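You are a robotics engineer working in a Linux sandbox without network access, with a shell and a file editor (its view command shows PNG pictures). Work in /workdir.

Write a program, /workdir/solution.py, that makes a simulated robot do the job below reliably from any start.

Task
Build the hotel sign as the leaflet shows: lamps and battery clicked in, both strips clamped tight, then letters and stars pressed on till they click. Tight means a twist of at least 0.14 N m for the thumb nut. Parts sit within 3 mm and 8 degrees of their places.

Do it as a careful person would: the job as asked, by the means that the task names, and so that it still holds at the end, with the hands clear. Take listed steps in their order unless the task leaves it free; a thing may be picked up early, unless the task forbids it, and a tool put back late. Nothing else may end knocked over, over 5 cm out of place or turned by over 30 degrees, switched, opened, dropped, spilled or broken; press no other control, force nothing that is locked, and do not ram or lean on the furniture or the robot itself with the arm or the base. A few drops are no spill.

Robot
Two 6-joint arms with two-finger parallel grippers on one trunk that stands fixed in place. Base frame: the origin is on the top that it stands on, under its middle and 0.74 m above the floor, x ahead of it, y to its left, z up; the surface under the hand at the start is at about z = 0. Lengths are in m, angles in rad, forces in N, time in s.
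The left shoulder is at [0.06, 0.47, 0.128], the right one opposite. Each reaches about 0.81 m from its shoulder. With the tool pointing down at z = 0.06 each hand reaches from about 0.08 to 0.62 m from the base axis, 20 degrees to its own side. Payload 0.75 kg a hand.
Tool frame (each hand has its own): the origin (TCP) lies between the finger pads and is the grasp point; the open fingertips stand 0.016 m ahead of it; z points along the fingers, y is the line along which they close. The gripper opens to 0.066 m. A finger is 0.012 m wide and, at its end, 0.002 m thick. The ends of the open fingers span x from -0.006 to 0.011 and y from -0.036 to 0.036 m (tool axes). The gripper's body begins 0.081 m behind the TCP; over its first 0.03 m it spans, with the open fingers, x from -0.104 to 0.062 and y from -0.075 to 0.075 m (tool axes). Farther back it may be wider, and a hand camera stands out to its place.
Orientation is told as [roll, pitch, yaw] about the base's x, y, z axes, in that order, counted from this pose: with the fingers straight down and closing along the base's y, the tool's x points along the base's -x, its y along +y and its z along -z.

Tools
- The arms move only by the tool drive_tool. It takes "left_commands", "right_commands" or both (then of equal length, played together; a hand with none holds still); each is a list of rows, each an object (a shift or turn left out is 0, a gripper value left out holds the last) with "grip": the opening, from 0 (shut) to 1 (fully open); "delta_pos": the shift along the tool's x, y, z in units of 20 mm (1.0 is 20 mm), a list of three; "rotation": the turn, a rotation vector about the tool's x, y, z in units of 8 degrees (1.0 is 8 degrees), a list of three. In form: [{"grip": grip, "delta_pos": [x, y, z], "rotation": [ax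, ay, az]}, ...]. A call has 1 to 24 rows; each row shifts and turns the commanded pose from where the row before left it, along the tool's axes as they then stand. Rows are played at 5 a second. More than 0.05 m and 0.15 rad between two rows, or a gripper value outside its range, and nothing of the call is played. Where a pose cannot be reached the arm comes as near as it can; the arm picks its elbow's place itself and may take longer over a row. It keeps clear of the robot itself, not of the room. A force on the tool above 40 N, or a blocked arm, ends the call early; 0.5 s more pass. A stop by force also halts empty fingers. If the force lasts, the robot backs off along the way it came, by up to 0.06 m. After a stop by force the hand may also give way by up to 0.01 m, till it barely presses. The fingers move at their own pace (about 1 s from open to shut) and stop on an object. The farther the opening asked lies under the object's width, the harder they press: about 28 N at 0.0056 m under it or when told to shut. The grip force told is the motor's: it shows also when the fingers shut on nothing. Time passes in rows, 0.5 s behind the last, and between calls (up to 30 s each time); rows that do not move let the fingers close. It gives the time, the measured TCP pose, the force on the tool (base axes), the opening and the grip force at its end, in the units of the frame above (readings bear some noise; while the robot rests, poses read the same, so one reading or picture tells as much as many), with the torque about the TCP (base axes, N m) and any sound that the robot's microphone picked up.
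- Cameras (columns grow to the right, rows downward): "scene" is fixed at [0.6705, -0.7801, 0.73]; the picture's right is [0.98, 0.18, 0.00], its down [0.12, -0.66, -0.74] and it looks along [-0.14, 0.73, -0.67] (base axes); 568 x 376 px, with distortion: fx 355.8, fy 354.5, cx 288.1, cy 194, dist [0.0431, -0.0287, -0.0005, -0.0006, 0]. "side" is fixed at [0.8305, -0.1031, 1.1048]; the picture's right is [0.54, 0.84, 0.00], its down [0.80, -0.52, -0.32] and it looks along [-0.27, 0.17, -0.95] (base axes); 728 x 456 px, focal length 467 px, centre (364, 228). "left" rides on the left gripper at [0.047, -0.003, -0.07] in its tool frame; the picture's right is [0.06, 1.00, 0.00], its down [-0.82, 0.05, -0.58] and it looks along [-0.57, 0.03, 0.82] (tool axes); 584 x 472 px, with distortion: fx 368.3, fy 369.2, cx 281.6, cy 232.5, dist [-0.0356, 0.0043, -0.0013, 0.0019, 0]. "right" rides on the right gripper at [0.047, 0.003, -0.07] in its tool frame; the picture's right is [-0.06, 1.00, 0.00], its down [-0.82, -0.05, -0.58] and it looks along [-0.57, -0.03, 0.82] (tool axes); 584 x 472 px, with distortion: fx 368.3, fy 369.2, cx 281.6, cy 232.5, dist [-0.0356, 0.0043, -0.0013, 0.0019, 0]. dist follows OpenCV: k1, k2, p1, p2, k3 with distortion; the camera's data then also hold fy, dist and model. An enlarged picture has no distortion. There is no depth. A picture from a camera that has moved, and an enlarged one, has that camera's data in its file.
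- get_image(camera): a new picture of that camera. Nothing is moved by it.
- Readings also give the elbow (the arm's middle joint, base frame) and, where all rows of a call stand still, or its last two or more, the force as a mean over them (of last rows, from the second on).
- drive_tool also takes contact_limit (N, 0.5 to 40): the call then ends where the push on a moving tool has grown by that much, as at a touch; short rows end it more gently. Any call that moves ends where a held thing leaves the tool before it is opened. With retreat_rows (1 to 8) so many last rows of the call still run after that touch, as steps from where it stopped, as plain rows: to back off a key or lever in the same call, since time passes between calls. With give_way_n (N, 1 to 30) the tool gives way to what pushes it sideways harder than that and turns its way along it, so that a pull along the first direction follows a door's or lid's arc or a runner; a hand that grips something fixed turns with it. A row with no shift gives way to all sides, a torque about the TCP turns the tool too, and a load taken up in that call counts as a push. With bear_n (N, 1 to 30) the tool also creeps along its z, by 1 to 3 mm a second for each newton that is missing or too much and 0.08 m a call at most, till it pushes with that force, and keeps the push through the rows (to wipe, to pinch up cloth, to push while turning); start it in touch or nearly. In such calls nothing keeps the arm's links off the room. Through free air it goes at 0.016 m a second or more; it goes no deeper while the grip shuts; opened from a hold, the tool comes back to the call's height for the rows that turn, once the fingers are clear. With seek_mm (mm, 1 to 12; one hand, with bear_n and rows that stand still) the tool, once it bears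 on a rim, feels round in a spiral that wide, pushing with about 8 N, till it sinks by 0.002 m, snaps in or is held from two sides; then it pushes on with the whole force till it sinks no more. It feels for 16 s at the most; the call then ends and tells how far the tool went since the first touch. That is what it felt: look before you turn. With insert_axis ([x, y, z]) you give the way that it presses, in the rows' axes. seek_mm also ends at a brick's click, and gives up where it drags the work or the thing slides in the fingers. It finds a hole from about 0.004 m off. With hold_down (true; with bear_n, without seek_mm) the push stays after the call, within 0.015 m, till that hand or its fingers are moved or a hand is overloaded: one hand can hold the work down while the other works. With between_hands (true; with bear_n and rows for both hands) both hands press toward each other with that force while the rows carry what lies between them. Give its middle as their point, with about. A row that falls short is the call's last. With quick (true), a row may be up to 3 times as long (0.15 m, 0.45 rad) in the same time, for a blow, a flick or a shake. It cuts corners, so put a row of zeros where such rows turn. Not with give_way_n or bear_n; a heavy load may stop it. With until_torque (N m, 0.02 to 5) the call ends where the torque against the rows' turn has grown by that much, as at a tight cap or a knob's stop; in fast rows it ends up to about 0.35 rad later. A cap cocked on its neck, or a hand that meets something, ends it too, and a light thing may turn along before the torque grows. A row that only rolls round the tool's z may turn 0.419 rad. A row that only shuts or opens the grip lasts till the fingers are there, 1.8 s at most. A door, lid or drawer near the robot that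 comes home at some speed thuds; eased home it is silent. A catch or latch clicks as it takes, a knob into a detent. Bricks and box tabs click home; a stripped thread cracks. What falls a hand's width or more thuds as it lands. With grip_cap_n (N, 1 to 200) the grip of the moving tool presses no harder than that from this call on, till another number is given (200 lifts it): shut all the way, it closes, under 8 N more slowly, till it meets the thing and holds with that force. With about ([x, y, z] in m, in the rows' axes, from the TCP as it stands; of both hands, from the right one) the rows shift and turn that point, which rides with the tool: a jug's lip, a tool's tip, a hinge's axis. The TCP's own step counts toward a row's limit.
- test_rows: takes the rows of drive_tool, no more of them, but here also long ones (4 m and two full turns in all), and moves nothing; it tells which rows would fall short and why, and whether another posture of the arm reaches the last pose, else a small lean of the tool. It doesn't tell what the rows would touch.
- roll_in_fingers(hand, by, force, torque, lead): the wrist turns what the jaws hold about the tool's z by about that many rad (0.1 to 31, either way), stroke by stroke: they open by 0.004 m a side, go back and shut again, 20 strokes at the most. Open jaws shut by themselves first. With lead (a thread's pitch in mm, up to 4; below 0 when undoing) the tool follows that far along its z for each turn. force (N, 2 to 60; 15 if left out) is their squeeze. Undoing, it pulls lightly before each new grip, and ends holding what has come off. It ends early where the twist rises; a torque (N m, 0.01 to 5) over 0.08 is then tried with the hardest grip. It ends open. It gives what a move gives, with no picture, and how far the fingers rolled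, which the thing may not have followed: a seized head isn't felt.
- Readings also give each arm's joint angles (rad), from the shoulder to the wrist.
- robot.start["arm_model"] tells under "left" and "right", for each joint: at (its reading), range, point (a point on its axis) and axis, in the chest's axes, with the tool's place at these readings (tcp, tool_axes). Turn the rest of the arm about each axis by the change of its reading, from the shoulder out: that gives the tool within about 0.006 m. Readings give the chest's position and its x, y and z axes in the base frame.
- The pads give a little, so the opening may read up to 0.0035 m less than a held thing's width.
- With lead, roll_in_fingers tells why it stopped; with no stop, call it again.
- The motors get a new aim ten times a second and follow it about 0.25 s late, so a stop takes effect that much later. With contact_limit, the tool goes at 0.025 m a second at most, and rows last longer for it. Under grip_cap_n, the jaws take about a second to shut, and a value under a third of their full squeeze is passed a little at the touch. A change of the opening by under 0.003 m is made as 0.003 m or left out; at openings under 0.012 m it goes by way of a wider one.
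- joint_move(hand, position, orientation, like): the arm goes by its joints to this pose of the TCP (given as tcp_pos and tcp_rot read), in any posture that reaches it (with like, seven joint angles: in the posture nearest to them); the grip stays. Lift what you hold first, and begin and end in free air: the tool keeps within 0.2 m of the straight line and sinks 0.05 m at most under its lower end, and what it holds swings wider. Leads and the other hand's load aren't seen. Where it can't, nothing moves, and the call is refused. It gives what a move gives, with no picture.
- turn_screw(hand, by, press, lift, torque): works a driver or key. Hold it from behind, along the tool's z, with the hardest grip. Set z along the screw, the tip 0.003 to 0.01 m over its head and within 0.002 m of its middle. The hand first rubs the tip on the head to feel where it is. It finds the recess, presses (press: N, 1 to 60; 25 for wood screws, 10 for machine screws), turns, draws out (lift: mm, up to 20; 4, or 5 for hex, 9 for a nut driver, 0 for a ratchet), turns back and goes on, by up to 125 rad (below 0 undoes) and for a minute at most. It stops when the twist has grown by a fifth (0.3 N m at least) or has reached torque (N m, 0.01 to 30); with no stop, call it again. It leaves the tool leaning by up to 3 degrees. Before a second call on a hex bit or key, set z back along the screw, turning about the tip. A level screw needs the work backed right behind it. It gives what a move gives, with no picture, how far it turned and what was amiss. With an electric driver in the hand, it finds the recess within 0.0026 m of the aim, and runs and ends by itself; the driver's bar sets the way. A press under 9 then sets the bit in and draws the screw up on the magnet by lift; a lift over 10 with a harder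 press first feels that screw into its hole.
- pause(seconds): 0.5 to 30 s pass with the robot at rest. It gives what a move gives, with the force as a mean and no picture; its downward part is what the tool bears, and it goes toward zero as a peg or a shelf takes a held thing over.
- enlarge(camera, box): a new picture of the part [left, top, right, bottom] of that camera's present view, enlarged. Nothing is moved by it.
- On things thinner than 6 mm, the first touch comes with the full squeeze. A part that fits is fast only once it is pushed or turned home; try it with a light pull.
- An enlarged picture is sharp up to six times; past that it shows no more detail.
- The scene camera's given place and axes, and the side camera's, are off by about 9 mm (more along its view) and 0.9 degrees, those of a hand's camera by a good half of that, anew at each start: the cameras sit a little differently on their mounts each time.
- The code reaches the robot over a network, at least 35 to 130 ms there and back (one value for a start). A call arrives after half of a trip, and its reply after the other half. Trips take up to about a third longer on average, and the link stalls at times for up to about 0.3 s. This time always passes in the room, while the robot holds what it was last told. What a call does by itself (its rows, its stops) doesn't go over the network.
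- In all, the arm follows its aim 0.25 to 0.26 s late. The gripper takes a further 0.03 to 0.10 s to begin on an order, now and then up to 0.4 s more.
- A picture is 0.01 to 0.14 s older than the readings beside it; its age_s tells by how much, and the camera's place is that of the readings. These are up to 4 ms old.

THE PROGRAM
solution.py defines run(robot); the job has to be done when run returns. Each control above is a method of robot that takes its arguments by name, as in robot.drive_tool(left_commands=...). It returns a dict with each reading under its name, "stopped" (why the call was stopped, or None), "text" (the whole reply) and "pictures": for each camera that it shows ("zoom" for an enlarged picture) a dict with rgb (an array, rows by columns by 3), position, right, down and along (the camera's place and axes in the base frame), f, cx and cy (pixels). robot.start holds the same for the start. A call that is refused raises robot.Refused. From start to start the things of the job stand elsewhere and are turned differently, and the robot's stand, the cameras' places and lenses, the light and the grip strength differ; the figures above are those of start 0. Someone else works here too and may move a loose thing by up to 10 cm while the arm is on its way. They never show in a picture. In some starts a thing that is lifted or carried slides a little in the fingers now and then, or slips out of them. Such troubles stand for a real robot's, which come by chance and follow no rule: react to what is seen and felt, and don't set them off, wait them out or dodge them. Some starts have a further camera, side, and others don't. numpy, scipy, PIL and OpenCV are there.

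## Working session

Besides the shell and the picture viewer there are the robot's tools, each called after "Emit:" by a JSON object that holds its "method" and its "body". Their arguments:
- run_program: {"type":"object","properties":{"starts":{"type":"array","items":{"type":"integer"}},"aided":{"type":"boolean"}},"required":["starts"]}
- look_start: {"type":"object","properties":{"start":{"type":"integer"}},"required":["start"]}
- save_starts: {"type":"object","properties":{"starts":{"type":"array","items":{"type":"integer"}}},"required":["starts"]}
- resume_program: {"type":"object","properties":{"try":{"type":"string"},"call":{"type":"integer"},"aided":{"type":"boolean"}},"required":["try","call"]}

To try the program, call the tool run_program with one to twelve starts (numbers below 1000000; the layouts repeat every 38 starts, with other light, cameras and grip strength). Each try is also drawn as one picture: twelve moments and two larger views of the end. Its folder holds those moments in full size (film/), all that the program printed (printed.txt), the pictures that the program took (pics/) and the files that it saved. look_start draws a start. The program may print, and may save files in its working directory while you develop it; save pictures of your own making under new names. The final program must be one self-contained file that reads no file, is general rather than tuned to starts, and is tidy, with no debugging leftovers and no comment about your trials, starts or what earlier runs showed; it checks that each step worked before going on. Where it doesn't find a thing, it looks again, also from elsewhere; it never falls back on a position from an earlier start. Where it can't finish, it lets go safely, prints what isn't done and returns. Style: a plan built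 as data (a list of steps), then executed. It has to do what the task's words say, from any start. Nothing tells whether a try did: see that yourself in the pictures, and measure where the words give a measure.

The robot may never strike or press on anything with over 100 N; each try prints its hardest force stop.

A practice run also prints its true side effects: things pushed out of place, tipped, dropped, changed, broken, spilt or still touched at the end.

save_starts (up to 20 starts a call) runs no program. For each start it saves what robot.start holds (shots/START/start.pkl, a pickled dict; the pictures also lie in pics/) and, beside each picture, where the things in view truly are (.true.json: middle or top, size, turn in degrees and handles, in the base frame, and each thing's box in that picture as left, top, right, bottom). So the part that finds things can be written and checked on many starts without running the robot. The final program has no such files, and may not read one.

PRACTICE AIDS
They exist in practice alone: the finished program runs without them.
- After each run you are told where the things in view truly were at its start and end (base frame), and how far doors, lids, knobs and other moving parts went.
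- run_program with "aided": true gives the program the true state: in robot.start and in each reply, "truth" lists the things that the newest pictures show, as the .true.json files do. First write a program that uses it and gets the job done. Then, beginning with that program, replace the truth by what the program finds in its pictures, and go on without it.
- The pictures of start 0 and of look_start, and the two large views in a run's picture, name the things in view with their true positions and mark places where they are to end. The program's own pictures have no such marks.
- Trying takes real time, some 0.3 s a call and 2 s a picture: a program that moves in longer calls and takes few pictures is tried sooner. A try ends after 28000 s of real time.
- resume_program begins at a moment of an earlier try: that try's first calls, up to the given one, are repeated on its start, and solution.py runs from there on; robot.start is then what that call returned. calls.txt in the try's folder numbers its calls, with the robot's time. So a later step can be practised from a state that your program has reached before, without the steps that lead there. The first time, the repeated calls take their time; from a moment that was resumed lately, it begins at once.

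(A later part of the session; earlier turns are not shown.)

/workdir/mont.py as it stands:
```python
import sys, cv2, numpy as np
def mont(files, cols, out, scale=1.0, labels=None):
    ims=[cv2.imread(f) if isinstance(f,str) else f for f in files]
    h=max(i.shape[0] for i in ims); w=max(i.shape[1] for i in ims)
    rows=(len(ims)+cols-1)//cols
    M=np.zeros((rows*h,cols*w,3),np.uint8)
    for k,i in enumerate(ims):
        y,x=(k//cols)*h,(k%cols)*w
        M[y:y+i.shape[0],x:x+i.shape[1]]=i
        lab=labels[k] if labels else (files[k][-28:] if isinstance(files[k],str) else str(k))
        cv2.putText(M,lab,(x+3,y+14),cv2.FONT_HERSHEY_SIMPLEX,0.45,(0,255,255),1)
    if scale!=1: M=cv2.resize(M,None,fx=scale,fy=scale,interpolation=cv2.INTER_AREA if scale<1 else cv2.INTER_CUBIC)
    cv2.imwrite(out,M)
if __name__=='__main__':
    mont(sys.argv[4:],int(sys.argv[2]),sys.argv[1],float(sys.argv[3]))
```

```bash
cd /workdir && sed -n 455,575p runs/021_start3/log.txt | cut -c1-200; cd runs/021_start3; python3 ../../mont.py /workdir/tmp/m.png 3 0.75 v121*.jpg v124*.jpg v150*.jpg v156*.jpg v157*.jpg v160*.jpg
```

```text
     r jump #418 t 474.0 tip [500.6 -28.6  86.2] dq [ 2 81 -7 -7 -3  7] lag [  2  -8 -12   2   0   5] F [-9.9 -7.2 -1.8] Mz 0.02 w 18.9 29.1  
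     r glide #419 t 475.2 tip [500.7  -7.7   9.4] dq [  29  145  -19   14 -110  -21] lag [ 5 -9  1  4 -7  2] F [ 0.4 -0.4  2.3] Mz 0.1 w 18.9 29.0  
     r glide #420 t 476.4 tip [501.   -6.7   3.4] dq [  2   8   5   0 -16  -3] lag [  3  -6   9  10 -14  -8] F [-0.5 -2.4  4.8] Mz 0.11 w 18.9 29.0  
     r grip #421 t 477.4 tip [502.5  -7.    2.5] dq [-2  2  0  2 -5  0] lag [ 5 -8  9  8 -9 -8] F [ 1.9 -0.7  5.2] Mz 0.07 w 34.6 0.0  
     r glide #422 t 478.8 tip [501.2 -26.9  73.1] dq [ -27 -129    7  -16  124   26] lag [ -3 -48  -6  -4   9   2] F [13.   9.8 -0.8] Mz -0.09 w 34.9 0.0  
  route bar [502  -9   0   0   0] ('left', 'lean', -28, 'open', 35, 'tip', [0, -2, 3], 'elbow 0.47')
     r jump #423 t 481.5 tip [ 372.6 -448.1  221.5] dq [ -580  -953   833  -420   389 -2335] lag [ -6 -26   0   1  10  -8] F [7.9 1.1 3.3] Mz -0.04 w 34.9 0.1  
     l jump #424 t 483.5 tip [501.8  13.9  81.5] dq [ -611  1029 -1044  -386  -293   714] lag [ -2 -12  -4  -9 -15   6] F [-12.1   9.6  -2.3] Mz -0.02 w 66.0 0.0  
  thing 0.97 [500.   -6.7  -2.6   0.5   0.4] change [-2.4  2.4 -2.6  0.4  0.   0.8] v133
     l glide #426 t 484.9 tip [498.6  -6.   19.7] dq [-31 107  -3   0 -98  -7] lag [ -3  -7 -12  -3  -9  -3] F [-12.5  11.    0.8] Mz -0.1 w 66.0 0.0  
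  thing 0.98 [500.   -7.7  -2.5   0.6   0.1] change [ 0.  -1.   0.2 -0.3  0.   0. ] v134
     l grip #428 t 486.3 tip [499.   -6.4  19.2] dq [ 0  3 -4  0  0  0] lag [ -3 -10  -8  -3  -9  -3] F [-12.1  11.1   0.2] Mz -0.06 w 35.0 0.1  
     l glide #429 t 487.4 tip [499.8  -8.1   0.6] dq [  0   6  55 -17 -72  22] lag [-3  2  1 -4 -8 14] F [ 5.5 -1.4 12.7] Mz 0.06 w 33.8 0.1  
     l grip #430 t 488.6 tip [501.7  -8.8   0.3] dq [  1   0   3  -2 -12   9] lag [-4  2 -2 -2  4  5] F [ 3.5 -0.8 10.1] Mz -0.01 w 18.9 29.0  
     l glide #431 t 490.0 tip [502.4  13.2  68.6] dq [  28 -121    2   18  128  -24] lag [  1 -58   8  -8   2   2] F [ 14.5 -11.5   0.1] Mz 0.12 w 18.9 28.5  
  load 0.76 K [ 5.9 -0.  17.9] v135
  onward 1.2 ([370, 43, 27, 95, 0], 'SEAT', 'lean', -28, 'elbow 1.24') tip [ 0.  -0.5  3. ] firm [0.]
     l jump #433 t 492.9 tip [348.7  43.3  96.2] dq [ -469  -415   649   878   -42 -2339] lag [ -4 -34 -14   6   6  -5] F [ 0.8  2.8 -3.1] Mz -0.08 w 18.9 28.9  
  sight 0.62 rel [ 2.6 22.4 64.6  0.7 -1.7  0. ] K [ 6.   0.  17.8] case 0.87 [381.8 -87.3   0.1 -85.1   0.3] v136
     l glide #435 t 494.8 tip [365.2  42.2  66.8] dq [ 31  43  24  12 -95 -19] lag [ 3 -6  8 10 -9 -7] F [ 0.  -2.   2.9] Mz 0.12 w 18.9 28.9  
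  sight 0.47 rel [ 0.2  4.5 36.8  0.6 -0.3  0.3] K [ 5.9  0.  17.8] case 0.83 [380.5 -88.1   0.3 -85.2   0.2] v137
     l glide #437 t 496.2 tip [368.8  42.2  54.6] dq [  4  14  21  16 -41 -14] lag [ 4 -3 -1  5 -2 -4] F [ 0.1 -2.2  2.3] Mz 0.12 w 18.9 28.8  
  sight 0.53 rel [-0.6  0.6 24.9  0.2  0.1 -0.1] K [ 5.6  0.  18.2] case 0.80 [380.1 -87.8   0.  -85.3   0.1] v138
     l inch #439 t 497.9 tip [370.8  43.1  53.3] dq [  2   2   4   8  -6 -11] lag [ -2 -28   1   3  -2   0] F [ 2.8 -6.1  0.5] Mz 0.09 w 18.9 29.2  
  sight 0.55 rel [-0.5 -1.1 24.1 -0.3  0.2  0.1] K [ 5.5  0.  18.4] case 0.80 [380.7 -87.4  -0.2 -85.2   0.1] v139
     l inch #441 t 499.5 tip [370.2  43.8  53.1] dq [ 0  0  2 -2  2  0] lag [  0 -26  -2  -5   6  11] F [ 2.7 -4.9 -0.1] Mz -0.09 w 18.9 29.0  
  sight 0.54 rel [ 0.6 -0.4 23.1 -0.2  0.1  0.2] K [ 5.5  0.  18.4] case 0.80 [380.9 -87.5   0.1 -85.2   0.1] v140
     l inch #443 t 501.1 tip [367.7  44.5  51.7] dq [  0   0   1 -13   5   9] lag [  0 -26  -5   4   2   4] F [ 0.1  0.5 -1.8] Mz -0.12 w 18.9 28.7  
  sight 0.59 rel [ 1.6  2.  21.4  0.6 -0.1  0.2] K [ 5.4  0.  18.5] case 0.82 [380.9 -87.3  -0.1 -85.2   0.1] v141
     l inch #445 t 502.7 tip [369.8  44.8  53. ] dq [ 0  0 -1 12  0  3] lag [  0 -26 -11   2   2   1] F [ 0.5  1.3 -1.3] Mz 0.0 w 18.9 28.7  
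  sight 0.54 rel [ 2.  -0.1 22.8 -0.  -0.5 -0.3] K [ 5.5  0.  18.4] case 0.80 [381.  -87.7   0.1 -85.2   0.1] v142
     l inch #447 t 504.4 tip [369.2  43.5  52.6] dq [ 0  0  0 -5 -5 -8] lag [  0 -26 -14   0  -4  -2] F [-2.9  3.9 -1.5] Mz 0.05 w 18.9 29.0  
  sight 0.56 rel [ 0.4  0.7 22.9  0.2  0.2  0.2] K [ 5.5  0.  18.4] case 0.81 [380.9 -87.5  -0.2 -85.3   0. ] v143
     l inch #449 t 505.9 tip [370.8  39.7  50.3] dq [ -2  -7  29  24 -54 -37] lag [  2 -19   7   1  -7  -4] F [ 1.1 -5.8  6.7] Mz 0.13 w 18.9 28.4  
  sight 0.61 rel [-3.1 -1.  19.6 -0.8  2.3 -0.2] K [ 5.5 -0.  18.4] case 0.80 [380.6 -87.8   0.1 -85.2   0. ] v144
  sight 0.61 rel [-3.2 -1.1 19.6 -0.8  2.3 -0.2] K [ 5.5 -0.  18.4] case 0.80 [380.5 -87.7   0.  -85.2   0. ] v145
     l inch #452 t 508.1 tip [367.3  45.2  49.5] dq [  2   0  -7 -24  35  33] lag [ -2 -26 -17   6   8  -1] F [-1.6  3.8 -3.7] Mz -0.12 w 18.9 29.0  
  sight 0.59 rel [ 2.   2.5 19.3  0.4  0.5 -0.2] K [ 5.5  0.  18.4] case 0.81 [381.  -87.2  -0.1 -85.1   0.1] v146
     l inch #454 t 509.7 tip [369.5  43.5  54.3] dq [  0   0 -14   5  10  -5] lag [  0 -26 -15   8   6  -5] F [-2.2  4.4 -3.5] Mz -0.1 w 18.9 29.6  
  sight 0.54 rel [ 0.2  0.6 24.3 -0.1  0.7  0.2] K [ 5.5  0.  18.4] case 0.81 [381.2 -87.3  -0.  -85.2   0. ] v147
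     l inch #456 t 511.4 tip [370.5  43.2  56.2] dq [ 0 -2 -1  5  0 -5] lag [  0 -24  -1   6  -7  -1] F [ 0.6 -1.2  0. ] Mz 0.07 w 18.9 28.9  
  sight 0.52 rel [ 0.2 -0.4 25.2 -0.4  0.7  0.4] K [ 5.4  0.1 18.4] case 0.80 [381.2 -87.3   0.4 -85.2   0.1] v148
     l inch #458 t 513.1 tip [369.4  43.   42.8] dq [  0   0  49  19 -69 -40] lag [  0 -26  -2   6  -4  -4] F [ 2.5 -5.9  0.1] Mz 0.12 w 18.9 29.0  
  sight 0.66 rel [-0.6 -0.  13.1 -0.7  2.5  0.1] K [ 5.5  0.  18.4] case 0.80 [380.6 -87.3  -0.1 -85.2   0.1] v149
     l glide #460 t 514.9 tip [370.   43.5  30.9] dq [  0  39 -28  -7  27  17] lag [ -3  -1 -15  -3  10   8] F [-1.7  6.8  1.1] Mz -0.14 w 18.9 28.8  
     l grip #461 t 515.9 tip [368.9  43.   29.8] dq [-2  3 -2 -2  2  0] lag [ -1  -4 -13  -1   8   8] F [-1.5  5.3  1.2] Mz -0.11 w 34.9 0.0  
     l glide #462 t 517.2 tip [360.9  43.2  76.5] dq [-14 -73 -42 -33 105  51] lag [ -2 -43 -15   0   3   5] F [ 1.2 -0.1 -4.2] Mz -0.11 w 34.9 0.1  
     l grip #463 t 518.4 tip [360.8  43.1  77. ] dq [ 0  0 -2 -1  2  7] lag [ -2 -43 -13   1   1  -2] F [ 0.4  0.3 -4.8] Mz -0.04 w 65.9 0.0  
  KEPT bar [-132.    -1.2   27.  -179.7    0. ] v150
STEP 11 lay on a clamp bar call 464 t 518.4 cpu 80 MB 236
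  route bar [304 369   1   1   0] ('left', 'lean', 33, 'open', 35, 'tip', [0, -2, 3], 'elbow 2.30')
     l jump #465 t 521.6 tip [305.4 391.9  80.2] dq [ 1298  -688   986 -1138     5   324] lag [ 11 -20   3 -12   5   8] F [ 7.1 -0.3 -2. ] Mz 0.0 w 65.9 0.0  
  thing 0.96 [299.5 369.2  -1.3   0.1   0.7] change [-4.8  0.  -2.1  0.8  0.2 -1. ] v151
     l glide #467 t 522.9 tip [299.  369.   30.5] dq [ -99  112   95  -93 -203   84] lag [ -3   7  -1 -12  -1   4] F [ 0.8 -0.1  3.8] Mz -0.07 w 65.9 0.1  
  thing 0.98 [301.2 367.8  -1.2   0.    0.8] change [ 1.7 -1.4  0.1  0.1 -0.  -0.1] v152
     l grip #469 t 524.3 tip [298.7 367.7  28.8] dq [ -2   7   3 -10  -5  12] lag [-1  0 -4 -2  4 -8] F [1.1 0.1 3.3] Mz -0.01 w 34.9 0.0  
     l glide #470 t 525.3 tip [300.5 366.4   2.1] dq [ -7  98  16 -63 -82  91] lag [-1  5  1 -9 -4  5] F [-0.8  5.8 15.3] Mz -0.22 w 35.4 1.7  
     l grip #471 t 526.5 tip [298.8 365.3   2.2] dq [ 0  0  3 -4  5  0] lag [-1  5 -2 -5 -9  5] F [-4.1  5.8 17.3] Mz -0.22 w 19.0 28.5  
     l glide #472 t 528.1 tip [297.5 386.7  78.9] dq [  89 -238  -92  170  278 -185] lag [  7 -19 -19   4   7  -3] F [ 1.3 -1.  -6.2] Mz 0.15 w 18.9 29.2  
  load 0.53 K [ 1.1 -0.  18.4] v153
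  onward 4.2 ([500, -7, 0, 0, 0], 'REST', 'lean', 33, 'elbow 0.69') tip [-0.  -0.9  4. ] firm [0.]
     l jump #474 t 530.9 tip [499.6  18.2  82.3] dq [ -794   992 -1487   132     5  -986] lag [ -2  -6 -16  -2   1  -3] F [-12.2   8.2  -1.9] Mz 0.08 w 18.9 28.9  
     l glide #475 t 532.2 tip [498.6  -7.    5. ] dq [ -37  157  -40  -15 -108   19] lag [-1 -6 -6 -5  2  2] F [ 1.7 -1.9  2.4] Mz -0.07 w 18.8 29.2  
     l glide #476 t 533.0 tip [499.   -8.1   1.6] dq [ 0  7  0 -7 -9 11] lag [  3  -3   6  -6 -11   5] F [-2.8  2.3  5.6] Mz -0.09 w 18.8 29.1  
     l grip #477 t 534.0 tip [498.8  -8.6   0.1] dq [ 0  3  0 -4 -2  5] lag [ 3 -6  6 -2 -9  0] F [-0.4  0.6  5.5] Mz -0.05 w 34.5 0.0  
     l glide #478 t 535.5 tip [497.7  17.2  69.2] dq [  34 -148   45   24  112  -25] lag [  2 -41 -16   1  13  -6] F [10.4 -8.8 -2.1] Mz 0.1 w 34.8 0.0  
  route bar [499  -8   0   0   0] ('right', 'lean', 28, 'open', 35, 'tip', [0, 2, 3], 'elbow 0.69')
     l jump #479 t 538.2 tip [372.2 448.3 219.8] dq [ 581 -941  784  494  456 2290] lag [  3 -27   1   3   3   4] F [ 8.4 -0.3  2.2] Mz 0.01 w 34.8 0.0  
     r jump #480 t 540.7 tip [499.1 -31.2  86.1] dq [ 581  918 -815  403 -379 2353] lag [  3  -6 -14   9  -5   2] F [-11.4  -8.9  -1. ] Mz 0.16 w 34.9 0.1  
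     r grip #481 t 542.0 tip [498.6 -28.5  86.1] dq [ 2  5 -7  7  0  1] lag [  1 -11  -7   2  -5   1] F [-11.7  -8.9  -1.7] Mz -0.06 w 65.9 0.1  
  thing 0.99 [502.   -8.6  -0.8   0.6   0.2] change [ 3.2 -1.  -0.8  0.2  0.   0.9] v154
     r glide #483 t 543.4 tip [501.1  -8.6  28.3] dq [ 23 128 -48  12 -70 -24] lag [  2   1 -28   4   6   1] F [-12.1  -9.    1. ] Mz 0.09 w 65.9 0.2  
  thing 0.99 [502.4  -8.3  -0.2   0.6   0.3] change [ 0.4  0.3  0.6  0.1  0.1 -0. ] v155
     r grip #485 t 544.8 tip [502.6  -7.2  27.9] dq [  0  10 -17   0   5   2] lag [  2  -9 -11   4   1  -1] F [-12.7 -10.3  -0.5] Mz -0.12 w 34.9 0.1  
     r glide #486 t 545.8 tip [500.6  -7.1   2.9] dq [  0  25  37  19 -50 -32] lag [-3  2 -5  2 -6  0] F [-2.4 -1.9  6.3] Mz 0.09 w 34.6 0.1  
     r inch #487 t 546.8 tip [502.4  -7.2   2.8] dq [ 0  0  0 -5 -7  0] lag [  0 -24  -3   1  -9  -4] F [3.8 0.2 2.9] Mz 0.17 w 35.3 1.5  
     r grip #488 t 548.0 tip [502.8  -7.    2.9] dq [ 0  0  0  0 -2  0] lag [  0 -24  -3   1  -7  -4] F [0.7 0.1 0.4] Mz 0.08 w 18.9 28.8  
     r glide #489 t 549.4 tip [501.4 -27.1  71.6] dq [ -26 -131   17  -18  114   28] lag [ -4 -43 -19  -2  19   1] F [13.1  9.4  0. ] Mz -0.09 w 18.9 28.9  
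  load 0.76 K [ 0.5 -0.1 18. ] v156
  onward 0.7 ([392, -218, 27, 95, 0], 'SEAT', 'lean', 28, 'elbow 1.11') tip [0.1 1.9 3.8] firm [0.]
     r jump #491 t 551.7 tip [ 412.5 -214.7   95.6] dq [ -133  -133   168  -197   705 -1642] lag [ -1 -48   1  -3   6  -9] F [12.7  6.9 -1. ] Mz -0.11 w 18.9 29.0  
!!! TROUBLE in see_load the bar can't be made out in the fingers v157
  onward 1.8 ([500, -45, 0, -60, 0], 'REST', 'lean', 28, 'elbow 1.10') tip [0.1 1.9 3.8] firm [0.]
     r jump #493 t 552.8 tip [ 413.2 -215.   118.3] dq [  0 -54   3  -3   0  -2] lag [  0 -49  -7   3   0   2] F [ 2.4  0.9 -3.7] Mz -0.02 w 18.9 28.9  
     r jump #494 t 556.2 tip [480.7 -55.3  64.5] dq [  314   -56   283  -423 -1067 -3190] lag [ -2 -47  -2  -1  -7   0] F [ 5.3  7.1 -3.1] Mz -0.03 w 18.9 29.2  
     r glide #495 t 557.7 tip [499.5 -45.2   8. ] dq [ -14  133  -31  -19 -122   22] lag [-3 -6 -6 -1  0 -1] F [0.9 1.8 3. ] Mz -0.02 w 18.9 28.8  
     r glide #496 t 558.7 tip [500.7 -44.    3.9] dq [  0   7   6  -7 -23   7] lag [-3  1 -2 -2 -2  1] F [-2.1 -1.   4.6] Mz -0.03 w 18.9 29.0  
     r grip #497 t 559.7 tip [502.9 -46.8   3.2] dq [-5  1  0 -3  2 -3] lag [ 2  0 -2  1 -4  4] F [-2.1 -2.9  8.7] Mz 0.03 w 34.4 0.0  
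     r glide #498 t 561.1 tip [486.1 -56.2  73.4] dq [  12 -153   23   24  133  -28] lag [  2 -51   8   2   0  -1] F [ 8.2  8.6 -1.5] Mz 0.04 w 34.9 0.0  
     r jump #499 t 563.0 tip [ 450.8 -116.8  150.1] dq [ -52   16 -373  128  752  616] lag [ -6  -4 -16   8   9   3] F [-10.   -8.7  -4.7] Mz 0.02 w 34.9 0.1  
     r grip #500 t 564.2 tip [ 451.  -116.5  150.1] dq [ -2   6 -11   5   9   2] lag [ -4 -10  -5   3   0   1] F [-10.2  -9.   -4.4] Mz 0.02 w 65.9 0.0  
   case 0.85 [380.3 -88.6   0.  -85.3   0.3] err [ 0.7  0.5 -0.3 -3.7 -0.2  1.7] v158
     r jump #502 t 566.1 tip [508.4 -57.6 197.7] dq [  70   20  -98 -213 -304 -410] lag [  2  -9  -8  -4 -16  -6] F [ -9.2 -10.7  -3.7] Mz -0.08 w 65.9 0.1  
  shots v159
  route bar [496 -47  -1 -60   1] None
!!! TROUBLE in pick no way is seen to bring the bar to its place v160
     r jump #504 t 567.7 tip [ 452.9 -115.7  139.6] dq [-70   1  96 208 290 404] lag [ -4 -38   7   7   1   7] F [4.7 5.1 0.7] Mz 0.0 w 65.9 0.2  
   case 0.85 [380.2 -89.6   0.2 -85.4   0.2] err [ 0.7  0.5 -0.3 -3.7 -0.1  1.7] v161
     r jump #506 t 569.6 tip [506.4 -57.7 183.4] dq [  72   -1  -55 -210 -316 -399] lag [  3 -30 -15  -5  -4  -4] F [ 1.1  0.7 -0.8] Mz -0.06 w 65.9 0.1  
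  shots v162
  DRAG [380 -90   0 -85   0] ('->', [370, -89, 0, -88, 0], 'right', [95, 35, 22], 'lean', 0, 1)
     r jump #508 t 575.5 tip [ 423.6 -180.6   91.3] dq [-179 -185  520  288   89 4672] lag [ -2 -41   0   4   1   0] F [ 8.9  6.3 -0.1] Mz 0.04 w 65.9 0.0  
   case 0.76 [380.1 -89.6  -0.3 -85.3   0.2] err [ 0.6  0.4 -0.2 -3.7 -0.1  1.7] v163
     r glide #510 t 577.0 tip [ 421.6 -183.6   50.6] dq [  -1   33   92    2 -124    0] lag [-1  3 -3  3 -9  3] F [0.7 1.3 3.6] Mz 0.03 w 61.9 0.1  
     r glide #512 t 578.5 tip [ 423.1 -182.7   21.9] dq [  0  47  25   0 -66  -3] lag [ 6  0  2 -4 -9  9] F [ 4.1  1.3 14.6] Mz 0.1 w 62.3 1.2  
     r inch #513 t 579.5 tip [ 424.2 -181.8   21.9] dq [-2  0  0  5 -7 -2] lag [  2 -24  -9   1  -5   3] F [-0.3 -0.2  1.5] Mz 0.11 w 62.1 0.2  
     r grip #514 t 581.0 tip [ 424.3 -181.2   21.9] dq [ 0  0  0  2 -2 -2] lag [  2 -24  -9  -1  -3   5] F [-1.4 -0.9 -0.3] Mz 0.04 w 49.2 28.7  
     r glide #515 t 581.8 tip [ 413.7 -184.9   25.8] dq [ 10 -42  57  -4 -21  61] lag [ 10 -48   9   1  -4  16] F [11.   7.  -2.8] Mz 0.04 w 49.2 29.2  
     r grip #517 t 583.4 tip [ 412.  -183.3   25. ] dq [ 6 -7  5  0 -2  9] lag [  4 -41   4   1  -2   7] F [ 9.   6.1 -2.1] Mz -0.01 w 61.2 0.0  
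     r glide #518 t 584.4 tip [ 410.5 -184.4   79. ] dq [  0 -78 -68   0 140   0] lag [  3 -34 -18   0   4   4] F [-0.4 -0.9 -5.3] Mz 0.0 w 61.2 0.1  
     r jump #519 t 585.8 tip [328.8 -33.  147.7] dq [ 303  179 -520   77  323 -440] lag [  4  -5 -16   1   5  -3] F [ -8.3 -10.7  -5.5] Mz -0.05 w 61.2 0.1  
     r grip #520 t 586.9 tip [328.7 -32.3 148.3] dq [ 0  2 -5  2  2 -7] lag [  4  -7 -11  -1   3   4] F [-5.1 -7.5 -2.5] Mz -0.03 w 66.0 0.1  
   case 0.86 [375.8 -89.1   0.  -87.9   0.5] err [ 0.6  0.5 -0.5 -3.6 -0.5  1.7] v164
  DRAG [376 -89   0 -88   0] None
  route bar [496 -48  -2 -60   1] None
!!! TROUBLE in pick no way is seen to bring the bar to its place v165
FAILED
```

View /workdir/tmp/m.png

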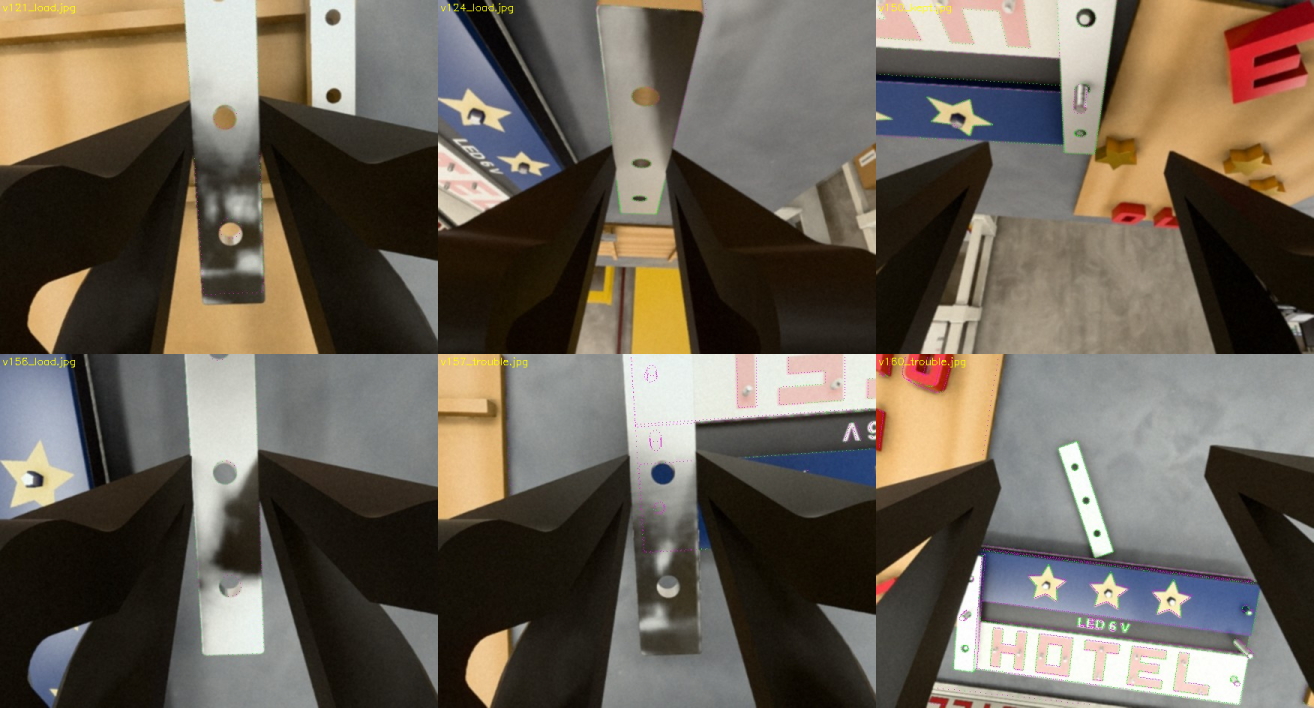

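```bash
cd /workdir && grep "find" runs/021_start3/log.txt | head -8 | cut -c1-330; grep -n "STEP\|DRAG" runs/021_start1/log.txt | cut -c1-160; awk '/STEP 7/{f=1} f' runs/021_start1/log.txt | cut -c1-250 | head -75
```

```text
  find {'leaflet': 1} leaflet 0.83/1.00 [282 -99  19  96  60]
  find {'case': 1} case 0.89/0.93 [ 418 -123    6 -105    3]
  find {'leaflet': 1} leaflet 0.80/0.84 [280 -84   6  96  60]
  find {'board': 2} board 0.88/0.70 [ 482 -437    0    1    1]
  find {'letter strip': 1, 'star strip': 1} letter strip 0.99/1.00 [ 482 -444   16 -179    0]
  find {'star strip': 1, 'bar': 2, 'battery': 1, 'nut': 2, 'lamp': 4, 'H': 1, 'O': 1, 'T': 1, 'E': 1, 'L': 1, 'star': 3} battery 0.98/1.00 [ 537 -356    5   91    1] | bar 0.94/1.00 [ 411 -381   12   91    0] | bar 0.93/1.00 [ 410 -330    9   91    1] | nut 0.97/1.00 [ 584 -387    7   12    0] | nut 0.90/1.00 [ 601 -328    6   1
  find {'board': 1} board 0.90/0.87 [489 193  -2   0   0]
  find {'lamp': 4, 'H': 1, 'O': 1, 'T': 1, 'E': 1, 'L': 1, 'star': 3} lamp 0.97/1.00 [336 312   5  91  27] | T 0.97/1.00 [596 296   3  68   0] | E 0.90/1.16 [353 134   3 125   9] | lamp 0.95/1.00 [359 261   4  15   0] | L 0.92/1.00 [599 189   3  90   1] | lamp 0.91/1.00 [438 326   3   8  25] | lamp 0.92/1.00 [455 149   5 174   0
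1:STEP 0 look round call 0 t 0.0 cpu 1 MB 113
39:STEP 1 set the case within reach call 38 t 49.5 cpu 29 MB 206
40:  DRAG [541 -57   0  25   0] ('->', [473, -48, 0, 5, 0], 'right', [-132, -35, 13], 'lean', 0, 7)
54:  DRAG [475 -52   0   5   0] ('->', [509, -5, 0, -21, 0], 'left', [-132, 35, 14], 'lean', 8, 8)
68:  DRAG [507  -5   0 -21   0] ('->', [420, -37, 0, -64, 0], 'right', [132, -33, 15], 'lean', -33, 13)
86:  DRAG [422 -39   0 -65   0] ('->', [422, -19, 0, -70, 0], 'left', [-132, -35, 13], 'lean', 0, 2)
100:  DRAG [420 -21   0 -71   0] None
101:STEP 2 click in a lamp call 104 t 132.0 cpu 40 MB 234
136:STEP 3 click in a lamp call 135 t 161.0 cpu 42 MB 234
166:STEP 4 click in a lamp call 161 t 186.5 cpu 44 MB 234
215:STEP 5 click in a lamp call 204 t 231.3 cpu 47 MB 234
247:STEP 6 set the case within reach call 232 t 259.0 cpu 49 MB 234
248:  DRAG [421 -23   0 -71   0] None
249:STEP 7 click in the battery call 232 t 259.0 cpu 50 MB 239
STEP 7 click in the battery call 232 t 259.0 cpu 50 MB 239
  route battery [ 610 -228    6   63    0] ('right', 'lean', 15, 'open', 66, 'tip', [0, -1, 6], 'elbow 0.67')
     l jump #233 t 263.2 tip [372.6 448.9 218.8] dq [ 756 -799  634  105  422 2922] lag [  3 -28  -3  -1   9   5] F [ 9.1 -0.1  3.1] Mz 0.01 w 25.1 0.0  
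     r jump #234 t 265.4 tip [ 598.4 -224.4   93.2] dq [  445   933  -937  -231  -143 -1897] lag [  2  -6 -18  -1  -2  -7] F [-12.9  -7.5  -1.9] Mz -0.06 w 25.1 0.1  
     r grip #235 t 266.5 tip [ 599.5 -223.8   92.6] dq [ 0  4 -5  0 -2 -5] lag [  2 -10 -13  -1   0  -2] F [-6.1 -3.8 -0.3] Mz -0.08 w 65.4 0.0  
  thing 0.95 [ 612.3 -241.1    6.1   61.2    0.3] change [-10.9  -8.2   0.4   0.5  -0.4  -1.5] v072
  route battery [ 612 -241    6   61    0] ('right', 'lean', 15, 'open', 66, 'tip', [0, -1, 6], 'elbow 0.70')
     r jump #237 t 267.5 tip [ 602.  -234.7   82.3] dq [-21   2  28   7 -18  -2] lag [ -4 -30  -9   2   5   3] F [12.8  7.9  2.4] Mz -0.03 w 65.4 0.1  
  thing 0.96 [ 612.1 -240.7    6.    61.3    0.1] change [ 0.2  0.4 -0.2 -0.   0.2  0.1] v073
     r glide #239 t 268.8 tip [ 612.7 -241.4   39.3] dq [ -18   47   57   -7 -110   10] lag [-3 -1 -9  2  5  3] F [3.1 1.5 3.5] Mz -0.05 w 65.4 0.1  
  thing 0.89 [ 612.4 -240.9    5.8   61.3    1.8] change [-0.  -0.3 -0.1  1.8 -0.1  0. ] v074
     r glide #241 t 270.0 tip [ 612.5 -241.5    7.8] dq [-10  49   6  28 -33  -8] lag [-4 -8 -1  5 -1 -2] F [-4.6 -0.6  4.6] Mz -0.03 w 65.4 0.0  
     r inch #242 t 271.0 tip [ 613.2 -241.    15.7] dq [  0  -2 -23   2  25  -2] lag [  0 -23  -1  -1  -7  -2] F [-14.2  -6.6  -1.3] Mz 0.02 w 65.4 0.0  
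     r grip #243 t 272.4 tip [ 615.  -240.5   17.2] dq [ 0  0 -4 -2 -4 -2] lag [  0 -23   3   1  -3   0] F [3.1 1.8 2.5] Mz -0.06 w 54.9 32.7  
     r glide #244 t 274.8 tip [ 607.7 -236.5   74.8] dq [  12  -47 -104    5  155  -22] lag [  0 -25  -4   0   0   0] F [-9.9 -6.  -2.1] Mz 0.01 w 0.0 25.2 stopped in row 3 (right hand): the held thing left the tool; the commanded pose is now the mea
!!! TROUBLE in see_load the battery has slipped out of the fingers v075
     r grip #245 t 276.0 tip [ 608.4 -236.8   75.6] dq [ 0  0 -2 -3  0  0] lag [  0 -25  -2   3   0   0] F [-0.1 -0.1  0.4] Mz 0.02 w 16.1 0.1  
     r jump #246 t 277.8 tip [415.9 -92.9 126.1] dq [ 368 -138   68  133  285 1420] lag [  2 -54   8   6  -2   7] F [13.4 14.2  3. ] Mz 0.01 w 16.1 0.0  
     r grip #247 t 279.2 tip [413.8 -93.7 125.1] dq [ 0 -7 16  5 -5  2] lag [  2 -47  -8   1   3   5] F [13.3 14.9  3.6] Mz 0.01 w 65.4 0.1  
   case 0.83 [421.1 -23.7  -0.  -71.1   0. ] err [-0.1 -0.3  0.7 -1.9  2.2 -0.2] v076
     r jump #249 t 281.7 tip [ 609.4 -244.9  170.2] dq [ -326  -115   141  -323  -452 -1573] lag [ -2 -50   1  -3  -9  -6] F [ 5.7  3.1 -1. ] Mz -0.04 w 65.4 0.1  
  find {'battery': 1} battery 0.98/1.00 [ 604 -234    6   62    0]
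  shots v077
  route battery [ 604 -234    6   62    0] ('right', 'lean', 15, 'open', 66, 'tip', [0, -1, 6], 'elbow 0.73')
     r jump #251 t 283.4 tip [ 593.4 -228.7   94.2] dq [  -9  169 -112  150  131  182] lag [ -2  -5 -18   3   6   9] F [-15.9  -8.5  -4.1] Mz 0.04 w 65.4 0.0  
  thing 0.96 [ 603.2 -234.1    5.    61.4    0.2] change [-0.4  0.9 -1.2  0.1 -0.1 -0.2] v078
     r glide #253 t 284.4 tip [ 603.  -233.1   39.5] dq [ -17   72   47    2 -105   24] lag [ -4  -7   8   0 -12   2] F [-0.4  0.6  2.3] Mz -0.01 w 65.4 0.0  
  thing 0.93 [ 603.2 -234.7    4.8   61.3    1.6] change [-0.5 -0.3 -0.2  1.5 -0.2 -0.1] v079
     r glide #255 t 285.5 tip [ 603.3 -233.8   11.4] dq [ -9  31  32  19 -56  -1] lag [-5 -5  1  3 -5 -5] F [3.2 1.8 3.2] Mz -0.03 w 65.4 0.0  
     r inch #256 t 286.4 tip [ 603.5 -234.7    8.5] dq [ 0  2  7 -5 -9  3] lag [  0 -27  -2  -3  -1   0] F [10.1  5.2  1.5] Mz -0.01 w 65.4 0.1  
     r grip #257 t 287.9 tip [ 603.4 -235.6    8.8] dq [ 0 -2  3 -4  0  0] lag [  0 -25  -5   1  -1   0] F [6.5 3.4 2.7] Mz 0.02 w 55.2 33.1  
     r glide #258 t 289.3 tip [ 594.4 -232.1   67.3] dq [ 14 -58 -89   5 161 -17] lag [  1 -55 -16   4   5  -8] F [-2.3 -0.7 -5.7] Mz -0.01 w 55.2 32.6  
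  load 0.82 K [ 3.6 -0.  17.9] v080
  onward 0.5 ([474, -71, 7, 109, 0], 'SEAT', 'lean', 13, 'elbow 0.97') tip [-0.   0.1  2.4] firm [0.3]
     r jump #260 t 290.6 tip [465.6 -75.8  71.8] dq [ 318 -157  266   88 -173 -503] lag [  4 -51  -2   0   1  -4] F [10.8 12.2  0.5] Mz -0.05 w 55.2 33.3  
  sight 0.66 rel [-3.6 10.2 62.   2.4  1.4 -0.7] K [ 3.3  0.1 17.6] case 0.77 [421.1 -23.9   0.1 -71.    0.1] v081
     r glide #262 t 292.1 tip [474.1 -72.   37.2] dq [  -6   30   69    0 -147    2] lag [-1 -2 -2 -4 -5  3] F [2.1 2.9 4.1] Mz -0.04 w 55.2 32.8  
  sight 0.73 rel [ 0.4  2.3 24.8  3.3  0.2  0.3] K [ 2.1  0.1 20.7] case 0.67 [422.1 -24.4   0.1 -71.1   0.2] v082
     r glide #264 t 293.2 tip [473.9 -72.6  23. ] dq [   9  -12   82  -42 -108   42] lag [  0 -53   2   0 -11   3] F [10.4 11.4 -1.8] Mz -0.03 w 55.2 32.8  
  sight 0.85 rel [-1.   0.9  7.4  1.3  0.3 -0. ] K [ 1.8  0.  22.9] case 0.62 [421.1 -24.6   0.2 -71.    0.2] v083
     r inch #266 t 294.4 tip [473.  -73.3  22.6] dq [ 0 -4  6  2 -3 -4] lag [  0 -23 -27   5  12  -2] F [-1.4 -0.7 -2.8] Mz 0.03 w 55.2 32.7  
  sight 0.87 rel [-0.6  1.5  8.3  1.1  0.   0.2] K [ 1.6 -0.  23.1] case 0.61 [421.  -25.   -0.1 -71.    0.1] v084
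     r inch #268 t 295.7 tip [473.4 -71.7  27.6] dq [  2   0 -16   0  17   9] lag [ -2 -27 -20   4   1  -3] F [-4.2 -5.9 -2.8] Mz 0.03 w 55.2 32.6  
  sight 0.87 rel [ 0.4  0.4 12.9  1.1 -0.1 -0.4] K [ 1.6 -0.  23.2] case 0.60 [420.7 -24.7  -0.1 -71.    0. ] v085
     r inch #270 t 297.0 tip [475.3 -69.   20.9] dq [  0   0  31  -4 -61   7] lag [  0 -27  -3  -4   0   2] F [7.3 9.2 4.2] Mz -0.1 w 55.2 33.4  
  sight 0.88 rel [ 2.4 -1.7  5.3 -0.4 -0.9 -0.1] K [ 1.6 -0.  23.3] case 0.62 [421.2 -24.5   0.2 -71.    0.1] v086
     r bear #272 t 299.1 tip [474.9 -68.9  20.5] dq [ 0 -2  4  2 -5 -5] lag [ 0  7  3 13 13  5] F [ 8.1  7.8 12.7] Mz 0.05 w 55.2 32.6  
     r bear #273 t 300.4 tip [475.2 -69.6  19.9] dq [-2  0  2  2 -2 -2] lag [ 2 20  6 16  1  1] F [ 1.4  1.1 17.1] Mz -0.06 w 55.2 32.4  
     r bear #274 t 302.0 tip [474.9 -68.8  18.5] dq [ -2   0   5  10 -10  -9] lag [ 1 39  9 15 12  8] F [ 2.5  2.1 21.5] Mz 0.0 w 55.2 32.4  
     r bear #275 t 303.5 tip [474.8 -69.2  17.7] dq [-3  0  2  9 -2 -7] lag [ 1 60 18 21  5  6] F [-1.2 -2.6 30.2] Mz 0.03 w 55.2 32.2  
     r bear #276 t 305.1 tip [474.7 -68.9  17.5] dq [-4  0  0 15 -2 -9] lag [-2 76 27 16 13  8] F [-1.7 -1.7 31.4] Mz 0.11 w 55.2 32.8  
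     r bear #277 t 306.5 tip [471.6 -73.3   7.9] dq [ -3  11   8   6   7 -14] lag [  0 -27  -4   0   0   0] F [ 5.2  5.8 34. ] Mz -0.11 w 54.9 33.3 stopped in row 5 (right hand): the force on the tool passed its limit at 49 N (the readings are from a
     r bear #278 t 307.9 tip [471.7 -72.9   7.8] dq [-2  0  0  8 -2 -5] lag [  2 -17  -1  -5   4   5] F [-1.9 -2.1  4.8] Mz 0.04 w 54.9 33.0  
  sight 0.69 rel [ 0.1  0.2  5.8 -3.3  0.3  0.7] K [ 7.6  0.1 12.6] case 0.54 [421.4 -24.8  -0.2 -70.9   0.2] v087
     r inch #280 t 309.3 tip [471.9 -73.   13.7] dq [  0   0 -21   2  34   0] lag [  0 -27 -14  -4   8   0] F [-6.9 -8.2 -1.6] Mz 0.0 w 54.9 32.6  
  sight 0.71 rel [ 0.   0.3 11.1 -2.6  0.6  0.5] K [ 7.5  0.2 12.6] case 0.57 [421.7 -24.9  -0.2 -70.9   0.2] v088
     r inch #282 t 310.6 tip [474.3 -70.2   9.4] dq [  0   0  23  -3 -51   9] lag [  0 -27   7  -8  -1   3] F [6.5 6.9 8.3] Mz -0.13 w 54.9 33.0  
  sight 0.73 rel [ 1.7 -1.   6.1 -1.3 -0.1  0.4] K [ 6.7  0.2 12.4] case 0.54 [422.2 -24.6   0.1 -70.9   0.1] v089
     r bear #284 t 312.6 tip [473.5 -69.8   8.5] dq [ 0  0  2  5 -2 -9] lag [ 0  5  5  5 10  9] F [-1.7 -2.6 10.3] Mz 0.15 w 54.9 32.8  
     r bear #285 t 314.1 tip [473.7 -70.    8.4] dq [ -2   0   0   5   0 -15] lag [-1 28 16 10 18 16] F [ 5.8  6.5 22.5] Mz 0.03 w 54.9 33.3  
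     r bear #286 t 315.5 tip [473.2 -69.6   8.3] dq [ -1   0   0   7   0 -11] lag [ 1 36 16 10 10 11] F [ 1.4  1.9 27.9] Mz -0.05 w 54.9 32.6  
     r bear #287 t 316.8 tip [472.7 -69.1   8.2] dq [ 0  0  0  4  0 -7] lag [ 1 48 19 16 10  7] F [-3.7 -4.6 29.1] Mz -0.04 w 54.9 33.1  
     r bear #288 t 318.4 tip [473.1 -70.1   8.1] dq [ -2   0   0   1   2 -12] lag [ 0 66 27 22 20 13] F [ 0.4 -0.  33.7] Mz 0.02 w 54.9 32.7  
     r bear #289 t 319.4 tip [472.4 -70.3   9.6] dq [ 0 -4  2  2  2 -9] lag [  0 -27  -4   0   0   0] F [-2.4 -2.5  5.5] Mz -0.12 w 54.9 33.1 stopped in row 3 (right hand): the force on the tool passed its limit at 44 N (the readings are from after t
     r bear #290 t 320.7 tip [472.7 -70.    9.7] dq [ 0  0  0  0 -2  0] lag [  0 -17  -1   3   5   0] F [-1.2 -1.8  3.7] Mz -0.02 w 54.9 33.0  
  sight 0.77 rel [ 2.1  0.   6.1  0.2 -0.2  3. ] K [ 6.5  0.2 12.4] case 0.55 [421.6 -24.7   0.1 -70.8   0.1] v090
     r inch #292 t 322.0 tip [474.4 -72.7  16.1] dq [ -2   0 -28  -7  47   0] lag [  2 -27  -8  -1   3  -1] F [-6.8 -7.9 -1.1] Mz 0.02 w 54.9 33.2  
  sight 0.74 rel [-0.9 -0.6 12.6 -2.2  0.4  2.7] K [ 7.5  0.1 12.6] case 0.59 [422.4 -24.4  -0.  -70.8   0.1] v091
     r inch #294 t 323.3 tip [473.8 -69.4  16.3] dq [  2   0   0   9 -10  52] lag [ -2 -27   6   4  -2  -3] F [2.6 3.1 2.1] Mz 0.01 w 54.9 32.6  
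  sight 0.77 rel [ 1.1 -2.2 12.8 -2.8 -0.9 -0.3] K [ 7.6  0.2 12.6] case 0.59 [421.2 -24.    0.  -70.7   0. ] v092
     r inch #296 t 324.6 tip [470.6 -69.6  13.9] dq [  0   2   1  14   8 -15] lag [  0 -29   6  -5   5   0] F [2.8 3.1 0.5] Mz -0.01 w 54.9 32.7  
  sight 0.73 rel [ 2.1  0.8 11.5 -2.  -1.1  0.3] K [ 7.6  0.2 12.6] case 0.59 [421.3 -23.7  -0.2 -70.8   0.1] v093
     r inch #298 t 325.9 tip [471.7 -71.6  14.4] dq [  0   0   0 -12   4  10] lag [  0 -27   6  -3  -7   3] F [-2.5 -3.3  0.5] Mz 0.02 w 54.9 32.6  
  sight 0.73 rel [ 0.1  0.7 11.4 -2.1 -0.6 -0.1] K [ 7.6  0.2 12.6] case 0.57 [421.5 -23.9  -0.  -70.7   0. ] v094
     r inch #300 t 327.2 tip [472.4 -70.7  14.8] dq [ 0  0  0  0 -5  2] lag [  0 -27   7   2  -8  -5] F [-0.9 -0.5  1.4] Mz -0.01 w 54.9 33.1  
```

```bash
cd /workdir && sed -n 337,380p runs/021_start5/log.txt | cut -c1-330
```

```text
STEP 7 click in the battery call 331 t 360.2 cpu 68 MB 245
  route battery [ 569 -271    5  147    1] ('right', 'lean', 15, 'open', 43, 'tip', [-1, 0, 8], 'elbow 1.08')
     l jump #332 t 364.2 tip [372.3 448.  222.1] dq [ 605 -786  662  604  499 2283] lag [  4 -32   6   3   1   7] F [ 8.6 -1.   2.8] Mz 0.01 w 65.9 0.0  
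     r jump #333 t 366.4 tip [ 557.4 -267.8   95. ] dq [  403   686  -506  -229  -318 -1801] lag [  1  -5 -14  -1  -3  -7] F [-10.   -5.2  -1.7] Mz -0.05 w 65.9 0.0  
  thing 0.97 [ 570.2 -273.2    5.9  146.7    0.1] change [-2.3  0.9  0.6  0.7  0.2 -0.7] v096
     r glide #335 t 367.5 tip [ 570.3 -273.1   42.5] dq [-17  94  16 -16 -93   9] lag [-3 -4  1 -3 -5  5] F [-2.7 -0.8  1.1] Mz 0.0 w 65.9 0.1  
  thing 0.94 [ 571.  -273.1    7.5  146.8    0.3] change [-0.6 -0.5  1.7 -0.   0.3  0.1] v097
     r grip #337 t 368.8 tip [ 570.3 -274.3   40.3] dq [-2  4  0  0  0  5] lag [-1 -8  1 -3 -5  0] F [-2.9 -1.4  1.8] Mz 0.02 w 42.8 0.0  
     r glide #338 t 369.8 tip [ 570.9 -273.5   17. ] dq [  2  24  40 -12 -71  15] lag [ 2  1 -4 -3 -1  5] F [-0.1 -0.1  3. ] Mz -0.01 w 42.8 0.1  
     r inch #339 t 370.8 tip [ 572.  -273.1   15.6] dq [ 0  3  0 -2 -7  4] lag [  0 -24   2  -5  -6   5] F [3.8 1.6 1. ] Mz -0.07 w 42.8 0.0  
     r grip #340 t 372.0 tip [ 571.8 -273.7   14.4] dq [ 0  0  5 -3 -5  2] lag [  0 -24  -3  -2  -1   3] F [6.3 3.3 1.6] Mz -0.05 w 27.0 30.4  
     r glide #341 t 373.4 tip [ 563.5 -270.2   69.7] dq [ 13 -71 -68  17 152 -23] lag [  3 -51  -9   0  -2  -7] F [ 0.8  0.2 -4.7] Mz 0.0 w 27.0 30.3  
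  load 0.97 K [ 0.9  0.1 22.7] v098
  onward 1.0 ([505, -82, 7, -89, 0], 'SEAT', 'lean', 15, 'elbow 0.76') tip [-1.1 -0.   7.8] firm [0.]
!!! REFUSED joint_move it found no way there; nothing moved
     r jump #343 t 375.7 tip [ 558.7 -246.6   81.9] dq [ 21  -2 -45  63  17 579] lag [  0 -23  -4   0   0   0] F [2.9 1.9 1.1] Mz -0.03 w 0.0 17.2 stopped in row 5 (right hand): the held thing left the tool; the commanded pose is now the measured one 
!!! TROUBLE in enter the arm was stopped on its way v099
     r grip #344 t 376.7 tip [ 558.2 -246.9   81.2] dq [0 0 2 0 0 0] lag [  0 -23  -6   0   0   0] F [3.1 1.4 0.9] Mz -0.02 w 15.8 0.0  
     r jump #345 t 378.1 tip [ 439.6 -109.5  112. ] dq [ 252    0 -124  220  225  870] lag [  1 -47 -12   9   3   2] F [ 0.5  0.3 -3.9] Mz -0.04 w 15.8 0.1  
     r grip #346 t 379.5 tip [ 439.  -108.1  114.7] dq [ 0 -5  0  7 -2  1] lag [  1 -42 -12   2   5   1] F [ 4.8  4.1 -1.5] Mz 0.04 w 65.9 0.2  
   case 0.83 [469.  -21.   -0.  -88.7   0.1] err [-0.1  0.1 -0.  -0.1  1.3  3.2] v100
     r jump #348 t 381.6 tip [ 553.1 -250.1  172.8] dq [ -126    -5   -89  -555    77 -1185] lag [ -3 -45  -7  -7  -1   0] F [-1.4 -0.8 -4.8] Mz 0.07 w 65.9 0.1  
  find {'battery': 1} battery 0.98/1.00 [ 557 -252    5  127    0]
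  shots v101
  route battery [ 557 -252    5  127    0] ('right', 'lean', 15, 'open', 43, 'tip', [-1, 0, 8], 'elbow 0.94')
     r jump #350 t 383.4 tip [ 551.  -242.    99.9] dq [ -75   59   71  241 -110  100] lag [-4 -2 -3  6  0  2] F [1.  0.4 2.6] Mz 0.01 w 65.9 0.0  
  thing 0.96 [ 558.1 -252.7    6.2  127.2    0.2] change [-1.3 -0.5  1.1 -0.   0.2 -0.1] v102
     r glide #352 t 384.5 tip [ 556.4 -253.2   40. ] dq [ -24   59   96   -5 -132   16] lag [ -5   2 -13   0   4   2] F [0.2 0.7 3.4] Mz -0.02 w 65.9 0.1  
  thing 0.94 [ 557.4 -252.4    5.   127.1    0.3] change [ 0.7  0.4 -1.2  0.1  0.1 -0. ] v103
     r grip #354 t 385.8 tip [ 556.4 -254.4   37.3] dq [-2  4  2  0 -2  3] lag [ -3  -2 -15   0   6  -1] F [-3.9 -1.9  1.4] Mz 0.06 w 42.8 0.1  
     r glide #355 t 386.8 tip [ 557.6 -253.     9.4] dq [  2  40  23  -7 -58  21] lag [ 1 -9  5 -1 -5  2] F [0.9 0.9 1.7] Mz -0.04 w 42.8 0.1  
     r inch #356 t 387.8 tip [ 557.7 -253.1   13.4] dq [  0   0 -14   1  19  -5] lag [  0 -24  -3  -2  -2  -2] F [-6.6 -2.8 -0.7] Mz 0.01 w 42.8 0.0  
     r grip #357 t 388.8 tip [ 558.  -253.    14.6] dq [ 0  0 -4  0  4  0] lag [  0 -24   1  -2  -6  -2] F [-7.5 -4.7 -0.5] Mz 0.04 w 27.0 29.8  
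     r glide #358 t 390.2 tip [ 552.7 -245.8   69.7] dq [  15  -47 -103   14  157  -30] lag [  2 -55  -9  -2   4  -3] F [ 1.3  0.2 -4.7] Mz 0.03 w 27.0 30.1  
  load 0.91 K [ 1.6 -0.1 24.3] v104
  onward 1.3 ([505, -82, 7, -89, 0], 'SEAT', 'lean', 15, 'elbow 0.78') tip [-0.  -0.   9.1] firm [0.3]
!!! REFUSED joint_move it found no way there; nothing moved
     r jump #361 t 397.8 tip [505.3 -95.7  99.2] dq [  81   17 -129  473  -51 3773] lag [  1 -11  -5   4  -6   7] F [-11.5  -7.6  -1.9] Mz 0.0 w 27.0 30.3  
  sight 0.86 rel [13.5 -0.8 79.5  1.3 -0.8  0.2] K [ 1.1 -0.2 28.2] case 0.85 [469.4 -20.8  -0.1 -88.5   0.3] v105
!!! TROUBLE in enter the battery has slid in the fingers v106
  onward 1.6 ([363, -82, 0, -80, 0], 'REST', 'lean', 16, 'elbow 1.42') tip [ 0.6  0.  13. ] firm [inf]
     r jump #363 t 399.9 tip [366.  -96.3  81.3] dq [ 164 -356  665   39 -289  -43] lag [  3 -41  -3   3   3  -6] F [ 8.3  7.5 -1. ] Mz 0.03 w 27.0 30.1  
     r glide #364 t 401.0 tip [363.7 -84.   21.8] dq [  22  100   54   24 -157  -33] lag [  4 -10   8   4 -11  -4] F [0.8 0.6 2.9] Mz 0.05 w 27.0 29.9  
     r glide #365 t 402.2 tip [363.8 -83.6  12.8] dq [  0  14  11   7 -27  -9] lag [  4  -9   9   3 -12  -5] F [2.1 0.  7. ] Mz 0.1 w 27.0 30.4  
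```

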